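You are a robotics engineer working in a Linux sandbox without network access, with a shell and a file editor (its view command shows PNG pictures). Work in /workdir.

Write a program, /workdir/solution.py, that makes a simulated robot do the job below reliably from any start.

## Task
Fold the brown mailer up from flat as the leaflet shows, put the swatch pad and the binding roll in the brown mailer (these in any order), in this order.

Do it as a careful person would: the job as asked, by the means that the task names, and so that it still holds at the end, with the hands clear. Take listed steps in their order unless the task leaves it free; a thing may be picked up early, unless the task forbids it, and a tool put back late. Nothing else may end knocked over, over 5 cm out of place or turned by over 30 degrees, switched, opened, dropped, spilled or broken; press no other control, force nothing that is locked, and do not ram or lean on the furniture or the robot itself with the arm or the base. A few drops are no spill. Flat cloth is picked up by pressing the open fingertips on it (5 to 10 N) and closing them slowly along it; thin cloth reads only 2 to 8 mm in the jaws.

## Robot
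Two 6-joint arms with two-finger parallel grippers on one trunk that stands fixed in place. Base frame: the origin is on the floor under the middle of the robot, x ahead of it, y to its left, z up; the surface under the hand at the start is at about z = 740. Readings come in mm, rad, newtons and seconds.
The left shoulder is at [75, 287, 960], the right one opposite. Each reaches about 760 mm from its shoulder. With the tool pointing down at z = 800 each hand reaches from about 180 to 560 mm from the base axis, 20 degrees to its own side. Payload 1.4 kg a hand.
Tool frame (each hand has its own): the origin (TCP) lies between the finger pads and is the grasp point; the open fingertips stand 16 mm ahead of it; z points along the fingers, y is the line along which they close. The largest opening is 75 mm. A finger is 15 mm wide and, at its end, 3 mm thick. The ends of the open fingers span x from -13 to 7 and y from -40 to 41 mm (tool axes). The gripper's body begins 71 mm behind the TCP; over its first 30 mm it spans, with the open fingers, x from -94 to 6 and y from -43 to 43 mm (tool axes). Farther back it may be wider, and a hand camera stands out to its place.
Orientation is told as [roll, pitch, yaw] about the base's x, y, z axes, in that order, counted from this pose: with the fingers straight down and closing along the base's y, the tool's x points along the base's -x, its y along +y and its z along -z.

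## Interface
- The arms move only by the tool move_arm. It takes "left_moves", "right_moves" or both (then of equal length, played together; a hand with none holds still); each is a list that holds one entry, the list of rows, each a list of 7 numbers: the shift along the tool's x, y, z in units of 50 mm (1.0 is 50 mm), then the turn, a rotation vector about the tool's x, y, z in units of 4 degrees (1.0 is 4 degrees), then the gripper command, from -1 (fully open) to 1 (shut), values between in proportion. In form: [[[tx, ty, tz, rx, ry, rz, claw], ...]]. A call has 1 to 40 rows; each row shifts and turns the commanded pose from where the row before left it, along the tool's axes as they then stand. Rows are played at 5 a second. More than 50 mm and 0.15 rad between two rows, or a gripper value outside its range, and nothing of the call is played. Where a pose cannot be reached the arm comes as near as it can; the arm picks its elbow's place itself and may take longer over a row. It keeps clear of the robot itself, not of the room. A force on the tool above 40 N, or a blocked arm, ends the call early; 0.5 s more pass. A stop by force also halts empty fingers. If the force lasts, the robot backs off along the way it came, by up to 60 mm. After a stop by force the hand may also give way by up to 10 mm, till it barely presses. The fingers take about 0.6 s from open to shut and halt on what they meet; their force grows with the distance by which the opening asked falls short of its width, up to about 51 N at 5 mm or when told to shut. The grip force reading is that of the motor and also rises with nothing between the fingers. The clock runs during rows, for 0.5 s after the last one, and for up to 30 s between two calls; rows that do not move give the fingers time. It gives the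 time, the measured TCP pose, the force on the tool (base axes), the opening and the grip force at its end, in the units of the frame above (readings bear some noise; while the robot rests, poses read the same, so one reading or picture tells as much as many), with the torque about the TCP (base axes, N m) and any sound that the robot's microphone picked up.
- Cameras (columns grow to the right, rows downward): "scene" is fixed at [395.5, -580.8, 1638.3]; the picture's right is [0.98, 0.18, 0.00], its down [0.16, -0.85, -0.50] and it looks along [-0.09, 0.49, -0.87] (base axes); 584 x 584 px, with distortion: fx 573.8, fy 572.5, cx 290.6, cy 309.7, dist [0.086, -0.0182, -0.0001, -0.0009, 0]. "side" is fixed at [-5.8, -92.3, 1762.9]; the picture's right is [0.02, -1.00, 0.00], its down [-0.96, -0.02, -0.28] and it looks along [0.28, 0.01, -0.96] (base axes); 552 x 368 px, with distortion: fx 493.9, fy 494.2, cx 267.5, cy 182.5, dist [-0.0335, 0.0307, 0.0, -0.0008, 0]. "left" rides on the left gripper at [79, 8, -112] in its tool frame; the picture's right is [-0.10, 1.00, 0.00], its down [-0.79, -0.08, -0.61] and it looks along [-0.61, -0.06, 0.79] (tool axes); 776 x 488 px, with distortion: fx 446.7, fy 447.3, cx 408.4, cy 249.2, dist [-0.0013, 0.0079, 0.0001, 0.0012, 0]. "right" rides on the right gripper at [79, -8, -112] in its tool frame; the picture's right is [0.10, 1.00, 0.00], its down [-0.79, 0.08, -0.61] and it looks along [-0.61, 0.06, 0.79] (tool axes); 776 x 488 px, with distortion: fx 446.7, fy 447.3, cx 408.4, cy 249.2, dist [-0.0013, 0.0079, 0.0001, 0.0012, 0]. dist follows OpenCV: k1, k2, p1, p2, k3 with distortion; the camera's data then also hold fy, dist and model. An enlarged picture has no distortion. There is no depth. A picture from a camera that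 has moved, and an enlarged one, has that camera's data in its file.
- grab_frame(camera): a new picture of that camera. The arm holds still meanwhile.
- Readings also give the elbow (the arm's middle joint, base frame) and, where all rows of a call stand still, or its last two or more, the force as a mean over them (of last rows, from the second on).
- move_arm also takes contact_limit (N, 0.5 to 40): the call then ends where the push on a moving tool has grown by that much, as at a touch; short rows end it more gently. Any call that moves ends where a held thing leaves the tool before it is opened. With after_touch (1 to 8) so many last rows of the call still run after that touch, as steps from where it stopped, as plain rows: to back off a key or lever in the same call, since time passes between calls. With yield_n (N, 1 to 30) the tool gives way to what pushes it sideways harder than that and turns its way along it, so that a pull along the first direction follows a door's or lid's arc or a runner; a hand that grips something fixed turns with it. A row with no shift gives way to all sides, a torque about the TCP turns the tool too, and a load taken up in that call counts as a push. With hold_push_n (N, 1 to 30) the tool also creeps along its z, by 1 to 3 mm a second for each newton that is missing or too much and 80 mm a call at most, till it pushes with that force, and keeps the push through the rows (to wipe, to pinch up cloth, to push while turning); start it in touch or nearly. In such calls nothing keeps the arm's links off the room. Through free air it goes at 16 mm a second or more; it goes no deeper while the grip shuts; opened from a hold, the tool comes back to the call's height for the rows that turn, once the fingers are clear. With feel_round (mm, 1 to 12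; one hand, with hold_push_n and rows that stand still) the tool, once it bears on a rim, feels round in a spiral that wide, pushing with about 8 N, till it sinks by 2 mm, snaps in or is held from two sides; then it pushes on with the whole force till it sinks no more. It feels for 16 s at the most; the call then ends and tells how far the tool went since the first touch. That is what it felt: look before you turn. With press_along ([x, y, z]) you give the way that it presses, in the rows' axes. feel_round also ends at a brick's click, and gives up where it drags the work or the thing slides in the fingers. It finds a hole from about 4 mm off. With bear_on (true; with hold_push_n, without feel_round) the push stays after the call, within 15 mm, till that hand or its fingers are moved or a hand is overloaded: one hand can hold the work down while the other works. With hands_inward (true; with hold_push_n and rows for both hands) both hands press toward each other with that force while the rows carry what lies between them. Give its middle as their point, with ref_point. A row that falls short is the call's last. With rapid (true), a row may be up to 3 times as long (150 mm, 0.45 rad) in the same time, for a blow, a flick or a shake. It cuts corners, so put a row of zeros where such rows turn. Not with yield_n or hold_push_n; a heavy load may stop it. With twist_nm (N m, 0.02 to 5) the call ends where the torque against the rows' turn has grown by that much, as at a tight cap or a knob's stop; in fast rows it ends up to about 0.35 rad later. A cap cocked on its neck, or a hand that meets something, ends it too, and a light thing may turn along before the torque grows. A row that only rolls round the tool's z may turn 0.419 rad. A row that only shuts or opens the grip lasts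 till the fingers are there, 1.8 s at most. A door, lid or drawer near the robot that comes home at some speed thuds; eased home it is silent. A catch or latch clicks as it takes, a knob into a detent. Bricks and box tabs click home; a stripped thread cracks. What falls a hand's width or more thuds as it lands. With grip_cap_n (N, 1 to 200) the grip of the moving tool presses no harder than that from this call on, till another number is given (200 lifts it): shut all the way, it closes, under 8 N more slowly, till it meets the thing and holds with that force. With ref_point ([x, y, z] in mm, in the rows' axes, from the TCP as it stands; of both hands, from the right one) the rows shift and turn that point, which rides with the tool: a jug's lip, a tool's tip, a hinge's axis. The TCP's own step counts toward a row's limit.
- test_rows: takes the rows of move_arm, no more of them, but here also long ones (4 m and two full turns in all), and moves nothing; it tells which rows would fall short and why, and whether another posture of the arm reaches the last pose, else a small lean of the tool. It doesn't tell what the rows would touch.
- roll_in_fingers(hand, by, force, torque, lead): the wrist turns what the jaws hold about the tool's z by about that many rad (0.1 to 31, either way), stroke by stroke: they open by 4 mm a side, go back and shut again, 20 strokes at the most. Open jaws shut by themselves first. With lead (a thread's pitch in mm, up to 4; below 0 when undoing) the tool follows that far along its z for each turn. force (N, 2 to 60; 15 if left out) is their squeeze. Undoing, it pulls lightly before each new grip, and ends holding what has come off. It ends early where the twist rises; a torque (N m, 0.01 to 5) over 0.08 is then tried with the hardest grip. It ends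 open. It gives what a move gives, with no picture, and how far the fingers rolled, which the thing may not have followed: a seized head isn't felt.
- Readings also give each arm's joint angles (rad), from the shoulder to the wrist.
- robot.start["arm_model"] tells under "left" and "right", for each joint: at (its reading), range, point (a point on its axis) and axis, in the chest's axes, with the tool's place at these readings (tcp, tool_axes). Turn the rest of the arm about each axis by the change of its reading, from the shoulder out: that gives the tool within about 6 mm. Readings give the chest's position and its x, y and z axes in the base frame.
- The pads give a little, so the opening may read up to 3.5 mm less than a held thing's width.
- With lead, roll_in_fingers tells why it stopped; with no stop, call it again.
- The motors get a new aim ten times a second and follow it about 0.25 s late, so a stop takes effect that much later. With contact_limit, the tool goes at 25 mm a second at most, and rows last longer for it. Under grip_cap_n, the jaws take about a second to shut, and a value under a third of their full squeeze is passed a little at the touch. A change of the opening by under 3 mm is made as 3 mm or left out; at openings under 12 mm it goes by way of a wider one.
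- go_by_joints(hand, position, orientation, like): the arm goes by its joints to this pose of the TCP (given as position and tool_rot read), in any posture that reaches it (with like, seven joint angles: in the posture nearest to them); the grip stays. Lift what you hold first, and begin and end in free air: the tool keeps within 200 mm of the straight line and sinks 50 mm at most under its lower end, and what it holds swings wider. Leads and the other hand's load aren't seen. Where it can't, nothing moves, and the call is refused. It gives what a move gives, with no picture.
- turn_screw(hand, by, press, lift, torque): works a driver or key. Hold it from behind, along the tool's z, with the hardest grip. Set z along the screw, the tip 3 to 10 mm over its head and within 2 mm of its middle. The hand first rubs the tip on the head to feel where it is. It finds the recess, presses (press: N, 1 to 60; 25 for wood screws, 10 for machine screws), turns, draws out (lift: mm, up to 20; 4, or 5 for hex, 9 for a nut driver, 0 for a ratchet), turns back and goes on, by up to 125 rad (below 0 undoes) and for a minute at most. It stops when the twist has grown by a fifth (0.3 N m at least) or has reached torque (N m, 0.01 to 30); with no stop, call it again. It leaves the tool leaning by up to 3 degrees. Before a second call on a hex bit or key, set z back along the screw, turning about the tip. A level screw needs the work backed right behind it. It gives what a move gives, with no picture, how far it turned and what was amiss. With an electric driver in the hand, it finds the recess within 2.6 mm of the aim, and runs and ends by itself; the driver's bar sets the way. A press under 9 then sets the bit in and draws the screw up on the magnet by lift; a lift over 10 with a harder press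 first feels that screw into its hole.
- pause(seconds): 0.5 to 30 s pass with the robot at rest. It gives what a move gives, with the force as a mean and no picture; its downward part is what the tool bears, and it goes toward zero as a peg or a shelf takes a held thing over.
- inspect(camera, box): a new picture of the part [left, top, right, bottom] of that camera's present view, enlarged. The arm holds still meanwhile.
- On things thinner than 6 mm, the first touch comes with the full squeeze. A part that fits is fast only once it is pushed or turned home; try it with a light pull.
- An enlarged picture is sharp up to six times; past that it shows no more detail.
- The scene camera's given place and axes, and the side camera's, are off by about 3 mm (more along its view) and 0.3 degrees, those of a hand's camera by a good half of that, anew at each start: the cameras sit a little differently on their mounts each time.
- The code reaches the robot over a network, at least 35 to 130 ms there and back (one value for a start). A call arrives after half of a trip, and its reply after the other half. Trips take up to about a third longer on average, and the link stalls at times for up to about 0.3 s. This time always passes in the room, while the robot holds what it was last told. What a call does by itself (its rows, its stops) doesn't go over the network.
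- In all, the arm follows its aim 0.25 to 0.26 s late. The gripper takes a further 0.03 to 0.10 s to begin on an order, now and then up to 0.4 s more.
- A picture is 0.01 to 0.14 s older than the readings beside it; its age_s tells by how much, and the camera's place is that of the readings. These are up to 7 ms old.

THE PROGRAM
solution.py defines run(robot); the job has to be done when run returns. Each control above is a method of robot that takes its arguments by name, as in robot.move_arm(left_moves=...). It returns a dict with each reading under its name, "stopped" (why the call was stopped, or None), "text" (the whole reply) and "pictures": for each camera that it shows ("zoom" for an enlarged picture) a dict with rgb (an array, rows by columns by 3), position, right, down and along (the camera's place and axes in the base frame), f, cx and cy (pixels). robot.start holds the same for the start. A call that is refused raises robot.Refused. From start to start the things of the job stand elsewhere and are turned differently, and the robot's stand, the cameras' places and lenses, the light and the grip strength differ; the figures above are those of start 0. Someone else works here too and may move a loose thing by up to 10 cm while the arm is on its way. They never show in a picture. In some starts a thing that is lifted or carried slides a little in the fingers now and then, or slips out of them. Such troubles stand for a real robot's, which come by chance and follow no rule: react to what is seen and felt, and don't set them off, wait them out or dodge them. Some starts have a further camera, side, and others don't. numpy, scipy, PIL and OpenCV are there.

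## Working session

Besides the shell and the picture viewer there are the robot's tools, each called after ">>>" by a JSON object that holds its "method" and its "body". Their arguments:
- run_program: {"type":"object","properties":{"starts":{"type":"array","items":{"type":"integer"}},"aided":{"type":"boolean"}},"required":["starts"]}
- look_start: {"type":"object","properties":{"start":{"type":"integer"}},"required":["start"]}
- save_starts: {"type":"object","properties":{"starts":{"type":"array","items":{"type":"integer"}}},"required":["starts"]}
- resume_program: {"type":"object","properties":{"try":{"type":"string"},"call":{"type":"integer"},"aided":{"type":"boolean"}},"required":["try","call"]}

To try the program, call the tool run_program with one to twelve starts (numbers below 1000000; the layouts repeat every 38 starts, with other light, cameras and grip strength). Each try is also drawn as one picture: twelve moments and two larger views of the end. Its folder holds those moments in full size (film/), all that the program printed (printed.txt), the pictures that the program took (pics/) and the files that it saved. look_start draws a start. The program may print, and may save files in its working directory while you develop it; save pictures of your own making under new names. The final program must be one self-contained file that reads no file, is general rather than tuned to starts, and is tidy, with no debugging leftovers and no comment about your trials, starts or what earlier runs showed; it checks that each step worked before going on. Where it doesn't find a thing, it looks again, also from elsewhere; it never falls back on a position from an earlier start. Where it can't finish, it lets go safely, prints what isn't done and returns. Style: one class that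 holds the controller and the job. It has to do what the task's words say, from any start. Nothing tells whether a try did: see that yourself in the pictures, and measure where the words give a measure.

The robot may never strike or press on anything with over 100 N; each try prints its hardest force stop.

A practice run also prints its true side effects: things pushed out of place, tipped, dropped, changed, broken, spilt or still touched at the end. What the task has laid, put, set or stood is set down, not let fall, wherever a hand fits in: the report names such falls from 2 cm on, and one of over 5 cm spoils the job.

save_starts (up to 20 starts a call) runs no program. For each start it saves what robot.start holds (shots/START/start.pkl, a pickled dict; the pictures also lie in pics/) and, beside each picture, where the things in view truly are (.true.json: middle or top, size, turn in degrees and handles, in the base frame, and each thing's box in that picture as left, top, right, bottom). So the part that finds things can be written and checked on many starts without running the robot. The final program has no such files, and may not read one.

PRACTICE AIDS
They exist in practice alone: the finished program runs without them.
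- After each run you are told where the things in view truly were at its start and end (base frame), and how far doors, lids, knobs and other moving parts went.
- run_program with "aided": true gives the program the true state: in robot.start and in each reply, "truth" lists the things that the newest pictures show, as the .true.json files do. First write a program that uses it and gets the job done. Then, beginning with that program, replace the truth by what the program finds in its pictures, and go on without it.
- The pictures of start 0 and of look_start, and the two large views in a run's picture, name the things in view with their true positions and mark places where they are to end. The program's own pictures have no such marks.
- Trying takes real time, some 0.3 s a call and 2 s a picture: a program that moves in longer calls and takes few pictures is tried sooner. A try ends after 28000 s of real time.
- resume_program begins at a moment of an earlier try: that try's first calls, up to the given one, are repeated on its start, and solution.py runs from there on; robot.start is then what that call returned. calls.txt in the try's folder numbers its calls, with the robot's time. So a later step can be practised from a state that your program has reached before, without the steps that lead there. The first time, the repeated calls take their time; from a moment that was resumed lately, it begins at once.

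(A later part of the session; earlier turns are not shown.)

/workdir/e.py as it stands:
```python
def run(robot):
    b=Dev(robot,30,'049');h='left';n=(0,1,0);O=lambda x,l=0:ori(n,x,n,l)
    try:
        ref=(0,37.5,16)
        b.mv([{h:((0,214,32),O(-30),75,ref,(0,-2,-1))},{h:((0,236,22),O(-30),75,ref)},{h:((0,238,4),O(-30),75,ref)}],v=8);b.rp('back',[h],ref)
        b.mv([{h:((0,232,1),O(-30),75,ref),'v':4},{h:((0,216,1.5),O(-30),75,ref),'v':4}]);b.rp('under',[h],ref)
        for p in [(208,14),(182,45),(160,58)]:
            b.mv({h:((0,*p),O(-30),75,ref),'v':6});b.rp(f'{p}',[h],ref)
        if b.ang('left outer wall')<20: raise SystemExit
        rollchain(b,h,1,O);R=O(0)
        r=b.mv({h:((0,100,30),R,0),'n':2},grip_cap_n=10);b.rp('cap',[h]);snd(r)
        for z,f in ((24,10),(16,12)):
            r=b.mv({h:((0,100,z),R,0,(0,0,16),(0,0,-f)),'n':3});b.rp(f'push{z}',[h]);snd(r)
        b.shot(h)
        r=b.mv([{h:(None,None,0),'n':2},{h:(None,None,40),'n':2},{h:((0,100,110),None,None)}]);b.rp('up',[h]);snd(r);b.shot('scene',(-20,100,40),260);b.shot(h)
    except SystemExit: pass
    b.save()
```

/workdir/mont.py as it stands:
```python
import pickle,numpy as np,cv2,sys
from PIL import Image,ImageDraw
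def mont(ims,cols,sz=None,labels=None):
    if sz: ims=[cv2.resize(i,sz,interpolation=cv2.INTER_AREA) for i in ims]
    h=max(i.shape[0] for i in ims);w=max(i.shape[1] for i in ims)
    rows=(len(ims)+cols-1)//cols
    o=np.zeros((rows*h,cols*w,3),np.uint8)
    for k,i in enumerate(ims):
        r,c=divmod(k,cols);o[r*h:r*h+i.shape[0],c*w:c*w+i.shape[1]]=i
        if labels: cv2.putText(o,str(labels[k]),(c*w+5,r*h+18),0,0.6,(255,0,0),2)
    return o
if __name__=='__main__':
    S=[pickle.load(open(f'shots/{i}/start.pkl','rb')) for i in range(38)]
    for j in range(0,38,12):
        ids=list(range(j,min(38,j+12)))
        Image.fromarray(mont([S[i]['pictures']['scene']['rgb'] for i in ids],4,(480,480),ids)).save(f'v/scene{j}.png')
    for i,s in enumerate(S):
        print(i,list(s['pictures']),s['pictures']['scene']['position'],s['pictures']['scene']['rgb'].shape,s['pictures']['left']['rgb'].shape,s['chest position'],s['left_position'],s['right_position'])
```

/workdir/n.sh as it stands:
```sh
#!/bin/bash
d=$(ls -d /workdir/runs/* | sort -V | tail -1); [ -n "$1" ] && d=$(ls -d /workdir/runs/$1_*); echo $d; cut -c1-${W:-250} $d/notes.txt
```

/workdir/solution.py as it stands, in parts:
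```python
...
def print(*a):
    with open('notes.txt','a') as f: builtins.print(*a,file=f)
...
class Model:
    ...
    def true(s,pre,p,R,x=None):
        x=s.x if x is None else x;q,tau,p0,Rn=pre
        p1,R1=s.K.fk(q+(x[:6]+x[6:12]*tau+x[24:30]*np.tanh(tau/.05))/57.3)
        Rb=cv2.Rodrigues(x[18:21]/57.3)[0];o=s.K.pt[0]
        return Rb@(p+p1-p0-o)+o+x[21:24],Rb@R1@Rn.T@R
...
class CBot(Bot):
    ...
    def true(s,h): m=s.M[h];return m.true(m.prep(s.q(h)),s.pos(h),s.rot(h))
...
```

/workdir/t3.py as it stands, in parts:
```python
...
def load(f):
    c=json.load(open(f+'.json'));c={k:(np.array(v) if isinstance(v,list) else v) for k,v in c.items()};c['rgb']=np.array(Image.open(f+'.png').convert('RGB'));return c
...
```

```bash
cd /workdir; for r in 032 033 034; do W=150 ./n.sh $r | head -9; sed -n '/^def run/,$p' runs/${r}_start30/solution.py | head -14; done; python3 - <<'E'
import json,glob,numpy as np
for k in range(38):
    T={}
    for f in glob.glob(f'shots/{k}/pics/*.true.json'):
        for t in json.load(open(f))['things']: T[t['name']]=t
    m=T['brown mailer'];tr=T.get('tray',{}).get('centre',[0,0]);y=np.radians(m['yaw']+90);c,s=np.cos(y),np.sin(y)
    def loc(n):
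        if n not in T: return None
        d=np.array(T[n]['centre'][:2])-m['centre'][:2];return (int(c*d[0]+s*d[1]),int(-s*d[0]+c*d[1]))
    print(k,int(m['centre'][0]),int(m['centre'][1]),int(m['yaw']+90),'T',int(tr[0]),int(tr[1]),'p',loc('swatch pad'),'r',loc('binding roll'),end=' | ' if k%2==0 else '\n')
E
```

```text
/workdir/runs/032_start30
resumed /workdir/runs/025_start30/state.pkl 46.4
[53] held5 real3: l[-60.3  69.4  37.2] F[-5.  -1.   0.6] g75 f0 | M[376, 55, 741] y-75 F=93.9
[55] back: l[-101.1   69.7   22.5] F[-0.3 -0.6  0.6] g75 f0 | M[376, 55, 741] y-75 F=51.5
[57] again: l[-54.1  69.5  37.8] F[-6.3  2.   2.7] g75 f0 | M[376, 55, 741] y-75 F=103.7
[74] held15 real7: l[-53.6  69.6  37.9] F[-4.1 -0.1  2.7] g75 f0 | M[376, 56, 741] y-75 F=104
[76] back: l[-101.9   70.4   21.6] F[0.2 0.3 2.6] g75 f0 | M[376, 56, 741] y-75 F=60.8
[78] again: l[-49.6  68.4  38.8] F[-4.6  0.8  1.5] g75 f0 | M[376, 56, 741] y-75 F=110.3
[109] held30 real13: l[-49.1  68.8  38.7] F[-3.7  1.   3.7] g75 f0 | M[377, 56, 741] y-75 F=110.5
def run(robot):
    import time
    b=Dev(robot,30,'025');h='left';n=(-1,0,0);y=(1,0,0);ref=(0,-37.5,16);V=70
    try:
        def W(a,F=4):
            t=np.radians(a);e=A(-np.cos(t),0,np.sin(t));nn=A(np.sin(t),0,np.cos(t));H=A(-64,V,1.4)
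            p=H+58*e-1.4*nn-19*A(-.3,0,.95) if a<72 else H+39*e-1.4*nn
            return {h:(p,None,75,ref,F*nn)}
        for T in ([5],[15],[30],[30]*3,[30]*6):
            t0=time.time()
            for t in T: b.upd(robot.pause(seconds=t))
            b.mv(W(110));b.rp(f'held{sum(T)} real{time.time()-t0:.0f}',[h],ref)
            b.mv([W(a,0) for a in np.arange(102,40,-10)],v=12);b.rp(f'back',[h],ref)
            b.mv([W(a) for a in np.arange(50,111,10)],v=12);b.rp(f'again',[h],ref)
/workdir/runs/033_start30
resumed /workdir/runs/027_start30/state.pkl 20.5
[22] down r-2: r[  47.9 -114.    -3.7] F[ 1.3  0.2 24.6] g73 f0 | M[376, 55, 742] y-74 B=3.6 lid=-1
[24] shut r-2: r[  48.3 -113.1   -3.1] F[ 0.7  0.6 25.3] g70 f15 | M[377, 55, 742] y-74 B=3.6 lid=-1
[25] 10/16 g70 r9: r[  41.5 -112.8   -3.7] F[ 4.4  0.1 26.6] g69 f10 | M[376, 55, 742] y-74 B=18.8 lid=-1
[27] 20/29 g69 r18: r[  39.  -112.8   -4.9] F[ 2.9 -0.2 25.3] g68 f11 | M[376, 55, 742] y-74 Rbe=3.2 B=31.5 lid=-1
[34] held: r[  71.  -112.3    5.1] F[ 2.4 -1.1 24.1] g68 f10 | M[376, 55, 742] y-74 Rbe=3.6 B=31.4 lid=-1
[42] held: r[  71.  -112.3    5.1] F[ 1.2 -1.3 24.5] g67 f9 | M[376, 54, 742] y-74 Rbe=3.9 B=31.3 lid=-1
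[44] back: r[  48.5 -111.6   71.7] F[ 5.4  2.  -0.2] g75 f0 | M[376, 54, 742] y-74 B=9.4 lid=-1.8
def run(robot):
    b=Dev(robot,30,'027');h='right';n=(1,0,0);sg=1;H=(64,-112);r=55.7
    try:
        P,ref,O=lever(b,h,H,n,sg,15,r,[(x,None) for x in(10,20)],cap=14,N=26,lat=4,bite=18,th0=3.6,land=2)
        for i in range(2): b.upd(robot.pause(seconds=7));b.rp('held',[h])
        g=b.w(h)
        b.mv([{h:(P,None,g+8,ref(g+8),-6*Z),'n':2},{h:(P,O(0),75,ref(75),-3*Z)},{h:(P+70*Z,O(0),75,ref(75))}]);b.rp('back',[h],ref(75));b.fr()
        RH=ori((0,1,0),30,(0,1,0),10)
        b.mv([{h:((-10,-15,80),RH,0)},{h:((-10,-15,20),None,0)},{h:((-10,-15,2.8),None,0),'v':5},{h:((-10,-15,2.8),None,0,(0,0,16),(0,0,-26))}],v=30);b.rp('hold',[h])
        h='left';th=b.ang('back wall');R=ori(n,38,n)
        transit(b,h,(325,15),R,0,up=130)
        ze=235*np.sin(rad(th))
        b.mv([{h:((325,15,ze+5),R,0)},{h:((308,15,4),R,0)},{h:((304,15,2),R,0)}],v=8);b.rp('claw',[h])
        for u in (296,288,275,255,230,205,185):
/workdir/runs/034_start30
resumed /workdir/runs/033_start30/state.pkl 49.9
[58] claw: l[315.   28.3   9.4] F[3.2 2.2 1. ] g0 f41 | M[375, 58, 741] y-74 B=7.9 lid=-3
STOPPED stopped in row 2 (right hand): the force on the tool passed its limit at 40 N (the readings are from after the stop); the commanded pose is no
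def run(robot):
    b=Dev(robot,30,'033');h='left';n=(1,0,0)
    try:
        th=b.ang('back wall');R=ori(n,38,n)
        b.mv([{h:((0,230,200),None,0)},{h:((200,220,150),R,0)},{h:((320,40,70),R,0)}],v=40)
        ze=235*np.sin(rad(th))
        b.mv([{h:((320,30,ze+5),R,0)},{h:((308,30,4),R,0)},{h:((304,30,2),R,0)}],v=8);b.rp('claw',[h])
        for u in (296,288,275,255,230,205,185):
            b.mv({h:((u,30,2),R,0,(0,0,16),(-6,0,0))},v=4);b.rp(f'u{u}',[h])
        b.shot('scene',(100,0,30),450)
    except SystemExit: pass
    b.save()
0 264 113 -7 T 289 -385 p (137, -289) r (32, -303) | 1 464 191 23 T 489 -335 p (16, -314) r (-123, -300)
2 390 191 -22 T 389 -385 p (147, -316) r (67, -399) | 3 420 154 12 T 439 -335 p (-3, -295) r (-162, -279)
4 436 159 5 T 389 -335 p (-91, -278) r (-195, -221) | 5 385 141 4 T 0 0 p (168, -283) r (29, -279)
6 307 126 6 T 389 -335 p (183, -238) r (-9, -277) | 7 434 243 45 T 389 -235 p (-212, -181) r (-287, -86)
8 382 163 -20 T 0 0 p (114, -236) r (-20, -365) | 9 453 128 35 T 389 -385 p (-155, -273) r (-218, -131)
10 393 134 -6 T 0 0 p (208, -223) r (108, -260) | 11 285 270 -3 T 339 -235 p (142, -252) r (8, -288)
12 407 208 -9 T 389 -285 p (-25, -305) r (128, -200) | 13 398 75 -13 T 0 0 p (192, -232) r (-11, -305)
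14 280 227 10 T 0 0 p (58, -302) r (-74, -290) | 15 401 201 -27 T 389 -335 p (160, -212) r (79, -279)
16 325 179 -7 T 389 -285 p (148, -202) r (48, -286) | 17 307 242 -8 T 389 -285 p (151, -205) r (79, -332)
18 275 106 -2 T 0 0 p (123, -249) r (-64, -300) | 19 344 91 23 T 389 -385 p (29, -312) r (-162, -257)
20 426 260 20 T 489 -235 p (38, -326) r (-94, -266) | 21 375 282 25 T 439 -235 p (33, -349) r (-72, -318)
22 412 184 6 T 489 -335 p (116, -341) r (-12, -323) | 23 436 136 -20 T 389 -385 p (28, -315) r (125, -215)
24 385 244 -18 T 439 -285 p (171, -277) r (24, -309) | 25 410 125 12 T 0 0 p (95, -255) r (-92, -320)
26 389 250 -12 T 339 -285 p (95, -283) r (-25, -285) | 27 285 271 21 T 0 0 p (-32, -317) r (-136, -186)
28 342 189 25 T 289 -335 p (-54, -254) r (-199, -186) | 29 265 85 -13 T 0 0 p (170, -231) r (40, -291)
30 376 54 16 T 389 -435 p (-115, -284) r (64, -282) | 31 422 -22 20 T 389 -435 p (-120, -194) r (-226, -131)
32 431 223 8 T 439 -285 p (-90, -306) r (61, -302) | 33 336 229 26 T 389 -285 p (-17, -334) r (-139, -235)
34 424 209 36 T 439 -335 p (-225, -155) r (-144, -198) | 35 397 164 -20 T 389 -335 p (192, -230) r (76, -264)
36 214 140 11 T 289 -385 p (116, -246) r (-11, -278) | 37 415 170 19 T 339 -335 p (-41, -275) r (-204, -239)
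```

```bash
cd /workdir && ls && cat lib.py && cat b.sh n.sh
```

```text
b.sh
cal.py
caldata.py
dev.py
e.py
fits.pkl
lib.py
mk.sh
mont.py
n.sh
pics
runs
sh.py
shots
solution.py
start0
t1.py
t2.py
t3.py
t4.py
t5.py
t6.py
t7.py
t8.py
top.py
v
vis.py
import numpy as np, cv2, pickle
from scipy.spatial.transform import Rotation as Rot
np.set_printoptions(precision=1,suppress=True,linewidth=200)
R0=np.diag([-1.,1.,-1.])
def rpy2R(r): return Rot.from_euler('xyz',r).as_matrix()@R0
def R2rpy(R): return Rot.from_matrix(R@R0).as_euler('xyz')
def rv(v): return Rot.from_rotvec(v).as_matrix()
def Rx(d): return rv([np.radians(d),0,0])
def Ry(d): return rv([0,np.radians(d),0])
def Rz(d): return rv([0,0,np.radians(d)])
def logR(R): return Rot.from_matrix(R).as_rotvec()
A=lambda *a: np.array(a,float)
class Kin:
    def __init__(s,m,chest=(0,0,960.)):
        idx=[0,1,3,4,5,6]
        s.at=np.array(m['at'])[idx]; s.rng=np.array(m['range'])[idx]
        s.pt=np.array(m['point'])[idx]+chest; s.ax=np.array(m['axis'])[idx]
        s.ax/=np.linalg.norm(s.ax,axis=1)[:,None]
        s.tcp=np.array(m['tcp'])+chest
        u,_,vt=np.linalg.svd(np.array(m['tool_axes']).T); s.R=u@vt
        s.K=[np.array([[0,-a[2],a[1]],[a[2],0,-a[0]],[-a[1],a[0],0]]) for a in s.ax]
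        s.K2=[k@k for k in s.K]
    def fk(s,q,full=False):
        R=np.eye(3);t=np.zeros(3);P=[];W=[]
        for i in range(6):
            P.append(R@s.pt[i]+t);W.append(R@s.ax[i])
            d=q[i]-s.at[i]
            r=np.eye(3)+np.sin(d)*s.K[i]+(1-np.cos(d))*s.K2[i]
            t=t+R@(s.pt[i]-r@s.pt[i]);R=R@r
        p=R@s.tcp+t;Rt=R@s.R
        if full: return p,Rt,np.array(P),np.array(W)
        return p,Rt
    def jac(s,q):
        p,R,P,W=s.fk(q,True)
        return p,R,np.vstack([np.cross(W,p-P).T,W.T])
    def ik(s,p,R,q=None,it=40):
        q=(s.at if q is None else q).copy()
        for _ in range(it):
            pp,RR,J=s.jac(q)
            e=np.r_[p-pp,200*cv2.Rodrigues(R@RR.T)[0].ravel()];J[3:]*=200
            if np.linalg.norm(e)<0.05:break
            d=np.linalg.solve(J.T@J+30*np.eye(6),J.T@e)
            q=np.clip(q+d*min(1,0.5/np.abs(d).max()),s.rng[:,0],s.rng[:,1])
        return q,np.linalg.norm(e)
    def margin(s,q): return np.minimum(q-s.rng[:,0],s.rng[:,1]-q).min()
SH={'brown mailer tuck flap':'tk','brown mailer front wall':'F','brown mailer back wall':'B','brown mailer lid':'lid'}
for sd in ['left','right']:
    for n,k in [('outer wall','O'),('wall top','T'),('inner wall','I'),('front ear','fe'),('back ear','be'),('lid wing','w')]:
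        SH[f'brown mailer {sd} {n}']=sd[0].upper()+k
class Bot:
    def __init__(s,robot):
        s.r=robot;s.last=robot.start
        s.p={h:np.array(s.last[h+'_position'],float) for h in ('left','right')}
        s.R={h:rpy2R(s.last[h+'_tool_rot']) for h in ('left','right')}
        s.g={h:s.last[h+'_grip_width'] for h in ('left','right')}
        s.T={};s.log=[];s.upd(s.last)
    def upd(s,r):
        for t in r.get('truth',[]) or []: s.T[t['name']]=t
        if 'left_position' in r: s.last=r
        return r
    def pos(s,h): return np.array(s.last[h+'_position'])
    def rot(s,h): return rpy2R(s.last[h+'_tool_rot'])
    def q(s,h): return np.array(s.last[h+'_joint angles'])[[0,1,3,4,5,6]]
    def F(s,h): return np.array(s.last[h+'_wrist_force'])
    def frame(s):
        t=s.T['brown mailer'];return np.array([t['centre'][0],t['centre'][1],740.]),Rz(t['yaw']+90)
    def angles(s,r=None):
        r=r or s.last
        o=[]
        for t in r.get('truth',[]):
            if t['name']=='brown mailer': o.insert(0,f"M{t['centre']} y{t['yaw']} t{t['tilt']}".replace('.0',''))
            elif 'now' in t: o.append(SH.get(t['name'],t['name'])+'=%g'%(0 if abs(t['now'])<.35 else round(t['now'],1)))
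        return ' '.join(o)
    def path(s,way,v=20,w=0.12):
        """way: list of dict hand->(p,R,g) ; returns list of dict of poses per row"""
        cur={h:(s.p[h],s.R[h],s.g[h]) for h in ('left','right')};out=[]
        for wp in way:
            n=wp.get('n',1);tg={}
            for h in ('left','right'):
                t=wp.get(h) or (None,None,None)
                tg[h]=tuple(cur[h][i] if t[i] is None else t[i] for i in range(3))
                n=max(n,int(np.ceil(np.linalg.norm(tg[h][0]-cur[h][0])/wp.get('v',v)-1e-6)),int(np.ceil(np.linalg.norm(logR(cur[h][1].T@tg[h][1]))/w-1e-6)))
            for k in range(1,n+1):
                f=k/n
                out.append({h:(cur[h][0]+(tg[h][0]-cur[h][0])*f,cur[h][1]@rv(logR(cur[h][1].T@tg[h][1])*f),cur[h][2]+(tg[h][2]-cur[h][2])*f) for h in cur})
            cur=tg
        return out
    def go(s,way,v=20,w=0.12,**kw):
        if isinstance(way,dict): way=[way]
        hands=[h for h in ('left','right') if any(h in x for x in way)]
        rows=s.path(way,v,w)
        for i in range(0,len(rows),40):
            a={}
            for h in hands:
                L=[]
                for x in rows[i:i+40]:
                    p,R,g=x[h]
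                    L.append([float(c) for c in np.r_[s.R[h].T@(p-s.p[h])/50,np.degrees(logR(s.R[h].T@R))/4,np.clip(1-2*g/75,-1,1)]])
                    s.p[h],s.R[h],s.g[h]=p,R,g
                a[h+'_moves']=[L]
            r=s.upd(s.r.move_arm(**a,**kw))
            if r['stopped']:
                print('STOPPED',r['stopped'])
                for h in hands: s.p[h],s.R[h]=s.pos(h),s.rot(h)
                break
            sh=[k for k in r if 'out of reach' in k]
            if sh:
                print('SHORT',sh[0][:5],r[sh[0]]);r['stopped']='short'
                for h in hands: s.p[h],s.R[h]=s.pos(h),s.rot(h)
                break
        return r
    def rep(s,tag,hands=('left','right')):
        o=f"[{s.last['clock']:.0f}] {tag}: "
        for h in hands: o+=f"{h[0]} p{s.pos(h)} e{s.pos(h)-s.p[h]} r{np.degrees(logR(s.rot(h)@s.R[h].T))} F{s.F(h)} g{s.last[h+'_grip_width']} | "
        print(o+s.angles())
    def pic(s,cam,box=None):
        r=s.r.grab_frame(camera=cam) if box is None else s.r.inspect(camera=cam,box=[int(b) for b in box])
        s.upd(r)
        p=r['pictures'][cam if box is None else 'zoom']
        s.log.append(dict(cam=cam,pic=p,last={k:v for k,v in s.last.items() if k not in('pictures','text')},truth=r.get('truth')))
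        return p
    def zoom(s,cam,pt,size=300):
        c=s.r.start['pictures'].get(cam) or s.cams[cam]
        u=proj(c,np.array([pt]))[0];d=(pt-c['position'])@c['along'];hw=size/2*c['f']/d
        H,W=c['rgb'].shape[:2];hh=hw*H/W
        u=np.clip(u,[hw,hh],[W-hw,H-hh])
        return s.pic(cam,[u[0]-hw,u[1]-hh,u[0]+hw,u[1]+hh])
    def save(s): pickle.dump(s.log,open('log.pkl','wb'))
def camR(c): return np.array([c['right'],c['down'],c['along']])
def proj(c,P):
    X=(np.asarray(P,float)-c['position'])@camR(c).T
    x,y=X[...,0]/X[...,2],X[...,1]/X[...,2]
    if 'dist' in c:
        k1,k2,p1,p2,k3=c['dist'];r2=x*x+y*y;f=1+k1*r2+k2*r2**2+k3*r2**3
        x,y=x*f+2*p1*x*y+p2*(r2+2*x*x),y*f+p1*(r2+2*y*y)+2*p2*x*y
    return np.stack([c['f']*x+c['cx'],c.get('fy',c['f'])*y+c['cy']],-1)
import builtins
def print(*a):
    with open('notes.txt','a') as f: builtins.print(*a,file=f)
cat lib.py vis.py cal.py caldata.py dev.py e.py > solution.py
#!/bin/bash
d=$(ls -d /workdir/runs/* | sort -V | tail -1); [ -n "$1" ] && d=$(ls -d /workdir/runs/$1_*); echo $d; cut -c1-${W:-250} $d/notes.txt
```

```bash
cd /workdir && cat vis.py cal.py dev.py e.py sh.py
```

```text
TH=2.8
def half_outline():
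    notch=[(-122+11*np.cos(a),11*np.sin(a)) for a in np.linspace(0,np.pi/2,5)]
    return notch+[(-122,101.4),(-120,101.4),(-117.7,135),(-104,161),(-70,161),(-67,157),(-67,101.4),(-65.4,101.4),(-65.4,162.7),(-62,162.7),
      (-58.7,225),(-47,225),(-45.5,228),(-23.5,228),(-22,225),(22,225),(23.5,228),(45.5,228),(47,225),(58.7,225),(62,162.7),(65.4,162.7),(65.4,101.4),(67,101.4),(67,157),(70,161),(104,161),(117.7,135),
      (120,101.4),(123.3,101.4),(123.3,93),(126,93),(129,104),(138,117),(155,129.5),(178,142),(223,142),(240,93),(247,93),(247,88),(278,88),(288,85),(295.5,77),(299,65),(299,0)]
def samples(poly,step=5,closed=False):
    poly=np.array(poly,float);P=[];N=[];I=[]
    for i,(a,b) in enumerate(zip(poly[:-1],poly[1:])):
        L=np.linalg.norm(b-a)
        if L<8: continue
        t=(b-a)/L;n=int(max(1,(L-4)//step))
        for f in (np.arange(n)+.5)/n: P.append(a+t*(2+f*(L-4)));N.append((-t[1],t[0]));I.append(i)
    return np.array(P),np.array(N),np.array(I)
def template():
    P,N,I=samples(half_outline())
    keep=~((np.abs(np.abs(P[:,0])-66.2)<1.5)&(P[:,1]>100))&(P[:,1]>12)|(P[:,0]>290)|(P[:,1]>200)
    P,N,I=P[keep],N[keep],I[keep]
    m=A(1,-1);P=np.vstack([P,P*m]);N=np.vstack([N,N*m]);I=np.r_[I,I]
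    return np.c_[P,np.full(len(P),TH)],np.c_[N,np.zeros(len(P))],I
def cardness(rgb):
    f=cv2.GaussianBlur(rgb.astype(np.float32),(0,0),0.8);r,g,b=f[...,0],f[...,1],f[...,2]
    return ((r-b>0.13*r)&(r>90)&(g>0.68*r)&(g<0.93*r)).astype(np.float32)
def samp(im,uv): 
    uv=uv.astype(np.float32)
    return cv2.remap(im,uv[...,0],uv[...,1],cv2.INTER_LINEAR,borderMode=cv2.BORDER_REPLICATE)
def setcam(c,Rc,t):
    c=dict(c);c['position']=t;c['right'],c['down'],c['along']=Rc;return c
def fit_cam(c,P,N,dbg=None):
    H,W=c['rgb'].shape[:2];card=cardness(c['rgb']);red=cv2.GaussianBlur(c['rgb'][...,0].astype(np.float32),(0,0),0.7)
    mx=c['rgb'].max(2).astype(int);mn=c['rgb'].min(2).astype(int)
    dark=cv2.morphologyEx(((np.abs(c["rgb"][...,2].astype(int)-c["rgb"][...,0])<0.12*mx+4)&(mx<110)).astype('uint8'),cv2.MORPH_OPEN,np.ones((7,7)));dark=cv2.dilate(dark,np.ones((9,9))).astype(np.float32)
    Rc,t=camR(c),c['position'].copy()
    sc=cv2.GaussianBlur((card-0.5)*(1-dark),(0,0),4);sc=np.pad(sc,1)
    best=-1e9
    for step in (1.5,0.5):
        R1=Rc
        g=np.arange(-5,6)*step if step>1 else np.arange(-3,4)*step
        for a in g[::1]:
            for b_ in g:
                for r in g[::2] if step>1 else g:
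                    Rr=Rx(a)@Ry(b_)@Rz(r)@R1;cc=setcam(c,Rr,t)
                    v=samp(sc,proj(cc,np.stack([P[::2]-5*N[::2],P[::2]+5*N[::2]]))+1);s=v[0].sum()-v[1].sum()
                    if s>best:best,Rc=s,Rr
    for rng in (25,18,12,8,5,3,3):
        cc=setcam(c,Rc,t);uv=proj(cc,P);T=np.cross(N,[0,0,1]);tt=proj(cc,P+T)-uv;n=tt[:,::-1]*[1,-1];n/=np.linalg.norm(n,axis=1)[:,None]
        n*=np.sign(((proj(cc,P+N)-uv)*n).sum(1))[:,None]
        k=np.arange(-rng-3,rng+3.1,.5);S=uv[:,None]+n[:,None]*k[None,:,None]
        r=samp(red,S);cd=samp(card,S);g=(r[:,4:-8]-r[:,8:-4])*cd[:,:-12];kk=k[6:-6]
        j=np.argmax(g,1);ii=np.arange(len(P));j=np.clip(j,1,g.shape[1]-2)
        a,b_,c_=g[ii,j-1],g[ii,j],g[ii,j+1];off=kk[j]+0.5*np.clip((a-c_)/(2*(a-2*b_+c_)-1e-6),-1,1)
        e=uv+n*off[:,None];ok=(b_>18)&(samp(dark,e[None])[0]<.5)&(e>3).all(1)&(e<[W-4,H-4]).all(1)&((P-t)@Rc[2]>50)
        for it in range(3):
            f=lambda x:((proj(setcam(c,rv(x[:3]/300)@Rc,t+x[3:]),P[ok])-e[ok])*n[ok]).sum(1)
            r0=f(np.zeros(6));J=np.array([f(x*.1)-r0 for x in np.eye(6)]).T/.1
            w=1/(1+(r0/(rng/5))**2);Hs=(J.T*w)@J+np.eye(6)*0.02*rng/3;x=-np.linalg.solve(Hs,(J.T*w)@r0)
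            Rc,t=rv(x[:3]/300)@Rc,t+x[3:]
    cc=setcam(c,Rc,t)
    return cc,e,n,ok,r0,Hs
KJ=A(300,330,400,17,15,9)
from scipy.optimize import least_squares
SIG=np.r_[[2.5]*6,[1e-3,.05,.1,.5,.5,.1],[.2]*3,[1.5,1.5,2],[.4]*3,[10,6,5],[1e-3,1e-3,1e-3,.3,.2,.2]]
class Model:
    def __init__(s,m,x=None):
        s.K=Kin(m);s.x=np.zeros(30) if x is None else np.array(x);s.q=s.K.at.copy()
    def prep(s,q):
        p,R,PP,W=s.K.fk(q,True);tau=np.zeros(6)
        for x,m,k in [(PP[2],1.0,2),(PP[3],0.8,3),(PP[4],0.4,4),(p+R@A(-44,0,-120),1.0,6)]:
            d=x-PP[:k];tau[:k]+=-9.81e-3*m*(W[:k,0]*d[:,1]-W[:k,1]*d[:,0])
        return q,tau,p,R
    def true(s,pre,p,R,x=None):
        x=s.x if x is None else x;q,tau,p0,Rn=pre
        p1,R1=s.K.fk(q+(x[:6]+x[6:12]*tau+x[24:30]*np.tanh(tau/.05))/57.3)
        Rb=cv2.Rodrigues(x[18:21]/57.3)[0];o=s.K.pt[0]
        return Rb@(p+p1-p0-o)+o+x[21:24],Rb@R1@Rn.T@R
    def cmd(s,p,R,q=None):
        pc,Rc=p,R;q=s.q if q is None else q
        for _ in range(3):
            q,e=s.K.ik(pc,Rc,q);pt,Rt=s.true(s.prep(q),pc,Rc);pc=pc+p-pt;Rc=R@Rt.T@Rc
        return pc,Rc,q,e
class CBot(Bot):
    """poses given are true ones, in the mailer frame when f=True"""
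    def __init__(s,robot,cal,models=None):
        super().__init__(robot);models=models or robot.start['arm_model']
        s.M={h:Model(models[h],cal[h]) for h in cal};s.t={h:s.true(h) for h in cal};s.cams={}
        for h in cal:s.M[h].q=s.q(h)
        s.f={h:np.zeros(3) for h in cal}
    def true(s,h): m=s.M[h];return m.true(m.prep(s.q(h)),s.pos(h),s.rot(h))
    def cam(s,h,c):
        p,R=s.pos(h),s.rot(h);pt,Rt=s.true(h);x=s.M[h].x
        return setcam(c,rv(x[12:15]/57.3)@camR(c)@R@Rt.T,pt+Rt@(R.T@(c['position']-p)+x[15:18]))
    def setframe(s,o,M): s.o,s.Mf=o,M
    def mv(s,way,v=20,w=0.12,**kw):
        """waypoint: hand->(point,R,g[,ref]) in the mailer frame; point is where tool point ref goes"""
        if isinstance(way,dict): way=[way]
        out=[]
        for wp in way:
            tg={};n=wp.get('n',1)
            for h in ('left','right'):
                if h in wp:
                    p,R,g=wp[h][:3];ref=A(*wp[h][3]) if len(wp[h])>3 else A(0,0,16)
                    p0,Ra=s.t[h];R=Ra if R is None else s.Mf@R;a=p0+Ra@ref;p=a if p is None else s.o+s.Mf@np.array(p,float)
                    g0=s.g[h] if not out else [x[h][2] for x in [{h:(0,0,s.g[h])}]+out if h in x][-1]
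                    f1=s.Mf@A(*wp[h][4]) if len(wp[h])>4 else np.zeros(3)
                    tg[h]=(a,p,Ra,logR(Ra.T@R),g0,g0 if g is None else g,ref,s.f[h],f1)
                    n=max(n,int(np.linalg.norm(f1-s.f[h])/12)+1)
                    n=max(n,int(np.ceil(np.linalg.norm(p-a)/wp.get('v',v)-1e-6)),int(np.ceil(np.linalg.norm(tg[h][3])/w-1e-6)))
            for k in range(1,n+1):
                row={}
                for h,(a,p,Ra,d,g0,g,ref,f0,f1) in tg.items():
                    R=Ra@rv(d*k/n);pp=a+(p-a)*k/n-R@ref;s.t[h]=pp,R
                    f=s.f[h]=f0+(f1-f0)*k/n
                    pc,Rc,q,e=s.M[h].cmd(pp+0.12*f,R);s.M[h].q=q
                    if e>2: print('UNREACH',h,pp,round(e,1),np.round(q,2))
                    if f.any():
                        K=s.M[h].K;pa,Rb,J=K.jac(q);J[:3]/=1000
                        q2=q+J.T@np.r_[f,np.cross(R@ref,f)/1000]/KJ;pb,R2=K.fk(q2);pc=pc+pb-pa;Rc=R2@Rb.T@Rc
                        if K.margin(q2)<0: print('FFLIMIT',np.round(q2,2))
                    row[h]=(pc,Rc,g0+(g-g0)*k/n)
                out.append(row)
        r=s.go(out,v=49,w=0.149,**kw)
        if r['stopped']:
            for h in s.t:s.t[h]=s.true(h);s.f[h]=np.zeros(3)
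        return r
    def tip(s,h,ref=(0,0,16)):
        p,R=s.true(h);return s.Mf.T@(p+R@A(*ref)-s.o)
    def rp(s,tag,hands=('left','right'),ref=(0,0,16)):
        o=f"[{s.last['clock']:.0f}] {tag}: "
        for h in hands: o+=f"{h[0]}{s.tip(h,ref)} F{s.Mf.T@s.F(h)} g{s.last[h+'_grip_width']:.0f} | "
        a=s.angles().split(' ');print(o+' '.join(x for x in a if not x.endswith(('=0','=-0'))))
    def shot(s,cam,pt=None,size=300,tag=''):
        if pt is None: s.pic(cam)
        else: s.zoom(cam,s.o+s.Mf@A(*pt),size)
        s.log[-1]['tag']=tag
import glob,os
Z=A(0,0,1.)
class Dev(CBot):
    def __init__(s,robot,k,res='*'):
        c=CAL[k];super().__init__(robot,{h:c[h] for h in('left','right')},c['models']);s.states={}
        if robot.start['clock']>0:
            for f in sorted(glob.glob(f'/workdir/runs/{res}_*/state.pkl'))[::-1]:
                d=pickle.load(open(f,'rb'))
                if len(next(iter(d.values())))!=8: continue
                key=min(d,key=lambda t:abs(t-robot.start['clock'])) if d else -9
                if abs(key-robot.start['clock'])<3 and np.linalg.norm(d[key][0]-s.pos('left'))+np.linalg.norm(d[key][1]-s.pos('right'))<6:
                    s.p,s.R,s.g,s.t,s.f,T=d[key][2:];T.update(s.T);s.T=T;s.states={t:x for t,x in d.items() if t<=key};print('resumed',f,key);break
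            else: print('NO STATE')
        s.cams=pickle.load(open(f'/workdir/shots/{k}/start.pkl','rb'))['pictures'];s.fr()
    def fr(s): s.setframe(*s.frame())
    def mv(s,*a,**k):
        r=super().mv(*a,**k);s.states[s.last['clock']]=(s.pos('left'),s.pos('right'),dict(s.p),dict(s.R),dict(s.g),dict(s.t),dict(s.f),dict(s.T));pickle.dump(s.states,open('state.pkl','wb'))
        if r['stopped'] and not k.get('contact_limit'): s.save();raise SystemExit
        return r
    def ang(s,n): return s.T['brown mailer '+n]['now']
    def w(s,h): return s.last[h+'_grip_width']
    def rp(s,tag,hands=('left','right'),ref=(0,0,16)):
        o=f"[{s.last['clock']:.0f}] {tag}: "
        for h in hands: o+=f"{h[0]}{s.tip(h,ref)} F{s.Mf.T@s.F(h)} g{s.w(h):.0f} f{s.last[h+'_finger_force']:.0f} | "
        a=s.angles().split(' ');print(o+' '.join(x for x in a if not x.endswith(('=0','=-0','t0')) and not ('=' in x and abs(float(x.split('=')[1]))<1)))
def ori(y,roll=0,n=None,lean=0):
    """tool down, closing along y; rolled so that n rises; leaned about tool y (positive: body to the camera's side)"""
    y=A(*y);R=np.array([np.cross(y,-Z),y,-Z]).T@Ry(-lean)
    return R if n is None else rv(np.radians(roll)*np.cross(A(*n),Z))@R
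def squeeze(b,h,P,n,sg,rolls,cap=9,N=20,lat=0,lean=0,land=True,tilt=-1.8,span=69):
    n=A(*n);y=sg*n;ref=lambda g=None:(0,-sg*(b.w(h) if g is None else g)/2,16);pt=lambda z:(P[0],P[1],z);O=lambda a:ori(y,a,n,lean)
    def rp(t): b.rp(t+' m%.2f r%.1f'%(b.Mf.T@A(*b.last[h+'_moment'])@np.cross(n,Z),np.degrees(np.arcsin(sg*b.true(h)[1][2,1]))),[h],ref())
    if land:
        b.mv([{h:(pt(70),O(tilt),75,ref(75))},{h:(pt(12),None,75,ref(75))},{h:(pt(2.8),None,75,ref(75)),'v':4},{h:(pt(2.8),None,75,ref(75),-N*Z)}],v=30);rp('down')
    b.mv({h:(pt(2.8),None,span-9,ref(span),-N*Z)},grip_cap_n=cap);rp('shut')
    for a in rolls:
        b.mv({h:(pt(2.8),O(a),span-9,ref(span),-N*Z-n*lat*min(1,max(a,0)/12)),'n':3});rp(f'roll{a}')
        if b.w(h)<span-8: return False
    return True
def transit(b,h,pt,R,g,ref=(0,0,16),up=130):
    """joint-space move to above pt"""
    m=b.M[h];K=m.K;p0,R0_=b.t[h]
    z=b.Mf.T@(p0+R0_@A(0,0,16)-b.o)
    if z[2]<up-10: b.mv({h:((z[0],z[1],up),None,None)},v=30)
    Rw=b.Mf@R;p=b.o+b.Mf@A(pt[0],pt[1],up)-Rw@A(*ref);best=None
    az=np.arctan2(*(p-K.pt[0])[1::-1])
    for q6 in (-1.5,0,1.5):
        q,e=K.ik(p,Rw,A(az,.8,1.4,.9,1.57,q6),80)
        if best is None or e<best[1]-.1: best=q,e
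    q0=m.q.copy();q1=best[0]
    if best[1]>2: print('TRANSIT off',best)
    n=int(np.abs(q1-q0).max()/.2)+1;way=[]
    for k in range(1,n+1):
        pp,RR=K.fk(q0+(q1-q0)*k/n);way.append({h:(b.Mf.T@(pp-b.o),b.Mf.T@RR,g,(0,0,0))})
    b.mv(way,v=45,w=.145)
def lever(b,h,H,n,sg,a,r,steps,cap,N,lat=0,lean=0,bite=9,land=True,th0=0,tilt=-1.8,rep=1):
    """H: hinge point; anchor a inside; steps of (roll, angle or None for stick)"""
    n=A(*n);y=sg*n;P=A(*H,2.8)-a*n;ref=lambda g:(0,-sg*g/2,16);O=lambda x:ori(y,x,n,lean)
    def rp(t): b.rp(t+' r%.0f'%(np.degrees(np.arcsin(sg*b.true(h)[1][2,1]))),[h],ref(b.w(h)))
    if land:
        b.mv([{h:(P+70*Z,O(tilt),75,ref(75))},{h:(P+10*Z,None,75,ref(75))}]*(land<2)+[{h:(P,O(tilt),75,ref(75)),"v":4},{h:(P,None,75,ref(75),-N*Z)}],v=30);rp("down")
    p=r*np.sin(np.radians(th0));g=a+r*np.cos(np.radians(th0))
    b.mv({h:(P,None,g-bite,ref(g),-N*Z)},grip_cap_n=cap);rp('shut')
    for i,(ro,th) in enumerate(steps):
        x=np.radians(ro);d=np.arcsin((p+a*np.sin(x))/r) if th is None else np.radians(th-ro)
        g=a*np.cos(x)+r*np.cos(d)
        b.mv({h:(P,O(ro),max(0,g-bite),ref(g),-N*Z-n*lat*min(1,max(ro,0)/12)),'n':3})
        if i%rep==rep-1 or i==len(steps)-1: rp(f'{ro}/{ro+np.degrees(d):.0f} g{g:.0f}')
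    return P,ref,O

rad=np.radians
def D2(a): return A(np.cos(rad(a)),np.sin(rad(a)))
def ear(b,h,su,sv,th,angles,R,d=42,hg=28,F=2):
    e=A(su*np.cos(rad(th)),0,np.sin(rad(th)));n=A(-su*np.sin(rad(th)),0,np.cos(rad(th)));v=A(0,sv,0);W=[]
    for a in angles:
        c,s_=D2(a);t=c*v+s_*n;m=-s_*v+c*n
        W.append({h:(A(64*su,100*sv,1.4)+hg*e+d*t-5*m,R(a) if callable(R) else R,0,(0,0,14),F*m)})
    return W
def chainpt(th,tau,s,off):
    """(outward, up) of a point on the inner wall's outer face"""
    return A(103.3,1.4)+58*D2(180-th)*[-1,1]+6.7*D2(th+tau/2)+s*D2(th+tau)+off*D2(th+tau-90)
def snd(r): 
    t=[l for l in r['text'].split('\n') if not l.startswith(('left','right','chest','clock'))]
    if t: print('   ',t)
def hz(b,h,pt,size,tag=''):
    c=b.cam(h,b.pic(h));b.log.pop();P=b.o+b.Mf@A(*pt);u=proj(c,P[None])[0];hw=size/2*c['f']/((P-c['position'])@c['along']);H,W=c['rgb'].shape[:2];hh=hw*H/W
    u=np.clip(u,[hw,hh],[W-hw,H-hh]);b.pic(h,[u[0]-hw,u[1]-hh,u[0]+hw,u[1]+hh]);b.log[-1]['tag']=tag
def rollchain(b,h,sv,O,fin=True,u=0,rep=True):
    """O(roll) orientation with tool y along sv*v*sg"""
    sg=np.sign(O(0)[1,1])*sv;ro=lambda g:(0,sg*g/2,16);ri=lambda g:(0,-sg*g/2,16)
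    def st(p,a,g,r,v=8):
        R=O(a);b.mv({h:(A(u,sv*p[0],p[1])-R@A(*r(g)),R,g,(0,0,0)),'v':v})
        if rep: b.rp(f'{p}',[h],r(g))
    for p,a,g in [((125,80),-30,70),((100,97),-30,60),((80,92),-30,55),((68,80),-30,50),((62,68),-30,50)]: st(p,a,g,ro)
    st((62,68),-30,0,ro,4);st((62,68),0,0,ro,4);st((62,68),0,66,ri,4)
    for p,g in [((60,54),60),((62,42),54),((68,32),46),((78,24),34),((89,24),22)]: st(p,0,g,ri,5)
def run(robot):
    b=Dev(robot,30,'049');h='left';n=(0,1,0);O=lambda x,l=0:ori(n,x,n,l)
    try:
        ref=(0,37.5,16)
        b.mv([{h:((0,214,32),O(-30),75,ref,(0,-2,-1))},{h:((0,236,22),O(-30),75,ref)},{h:((0,238,4),O(-30),75,ref)}],v=8);b.rp('back',[h],ref)
        b.mv([{h:((0,232,1),O(-30),75,ref),'v':4},{h:((0,216,1.5),O(-30),75,ref),'v':4}]);b.rp('under',[h],ref)
        for p in [(208,14),(182,45),(160,58)]:
            b.mv({h:((0,*p),O(-30),75,ref),'v':6});b.rp(f'{p}',[h],ref)
        if b.ang('left outer wall')<20: raise SystemExit
        rollchain(b,h,1,O);R=O(0)
        r=b.mv({h:((0,100,30),R,0),'n':2},grip_cap_n=10);b.rp('cap',[h]);snd(r)
        for z,f in ((24,10),(16,12)):
            r=b.mv({h:((0,100,z),R,0,(0,0,16),(0,0,-f)),'n':3});b.rp(f'push{z}',[h]);snd(r)
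        b.shot(h)
        r=b.mv([{h:(None,None,0),'n':2},{h:(None,None,40),'n':2},{h:((0,100,110),None,None)}]);b.rp('up',[h]);snd(r);b.shot('scene',(-20,100,40),260);b.shot(h)
    except SystemExit: pass
    b.save()
import sys,glob,pickle
from mont import *
def last(): return sorted(glob.glob('runs/*'),key=lambda s:int(s.split('/')[1].split('_')[0]))[-1]
import os
if __name__=="__main__":
    os.path.exists("v/a.png") and os.remove("v/a.png")
    import argparse
    p=argparse.ArgumentParser();p.add_argument('-r',default=None);p.add_argument('-c',default='');p.add_argument('-i',default=':');p.add_argument('-n',type=int,default=4);p.add_argument('-w',type=int,default=400)
    a=p.parse_args();d=glob.glob(f'runs/{int(a.r):03d}_*')[0] if a.r else last()
    L=pickle.load(open(d+'/log.pkl','rb'))
    ids=[i for i,x in enumerate(L) if not a.c or x['cam'] in a.c.split(',')]
    if ':' in a.i: ids=ids[slice(*[int(x) if x else None for x in a.i.split(':')])]
    else: ids=[int(x) for x in a.i.split(',')]
    ims=[L[i]['pic']['rgb'] for i in ids]
    ims=[cv2.resize(m,(a.w,int(a.w*m.shape[0]/m.shape[1])),interpolation=cv2.INTER_AREA) for m in ims]
    Image.fromarray(mont(ims,a.n,None,[f"{i} {L[i].get('tag','')}" for i in ids])).save('v/a.png');print(d,ids)
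```

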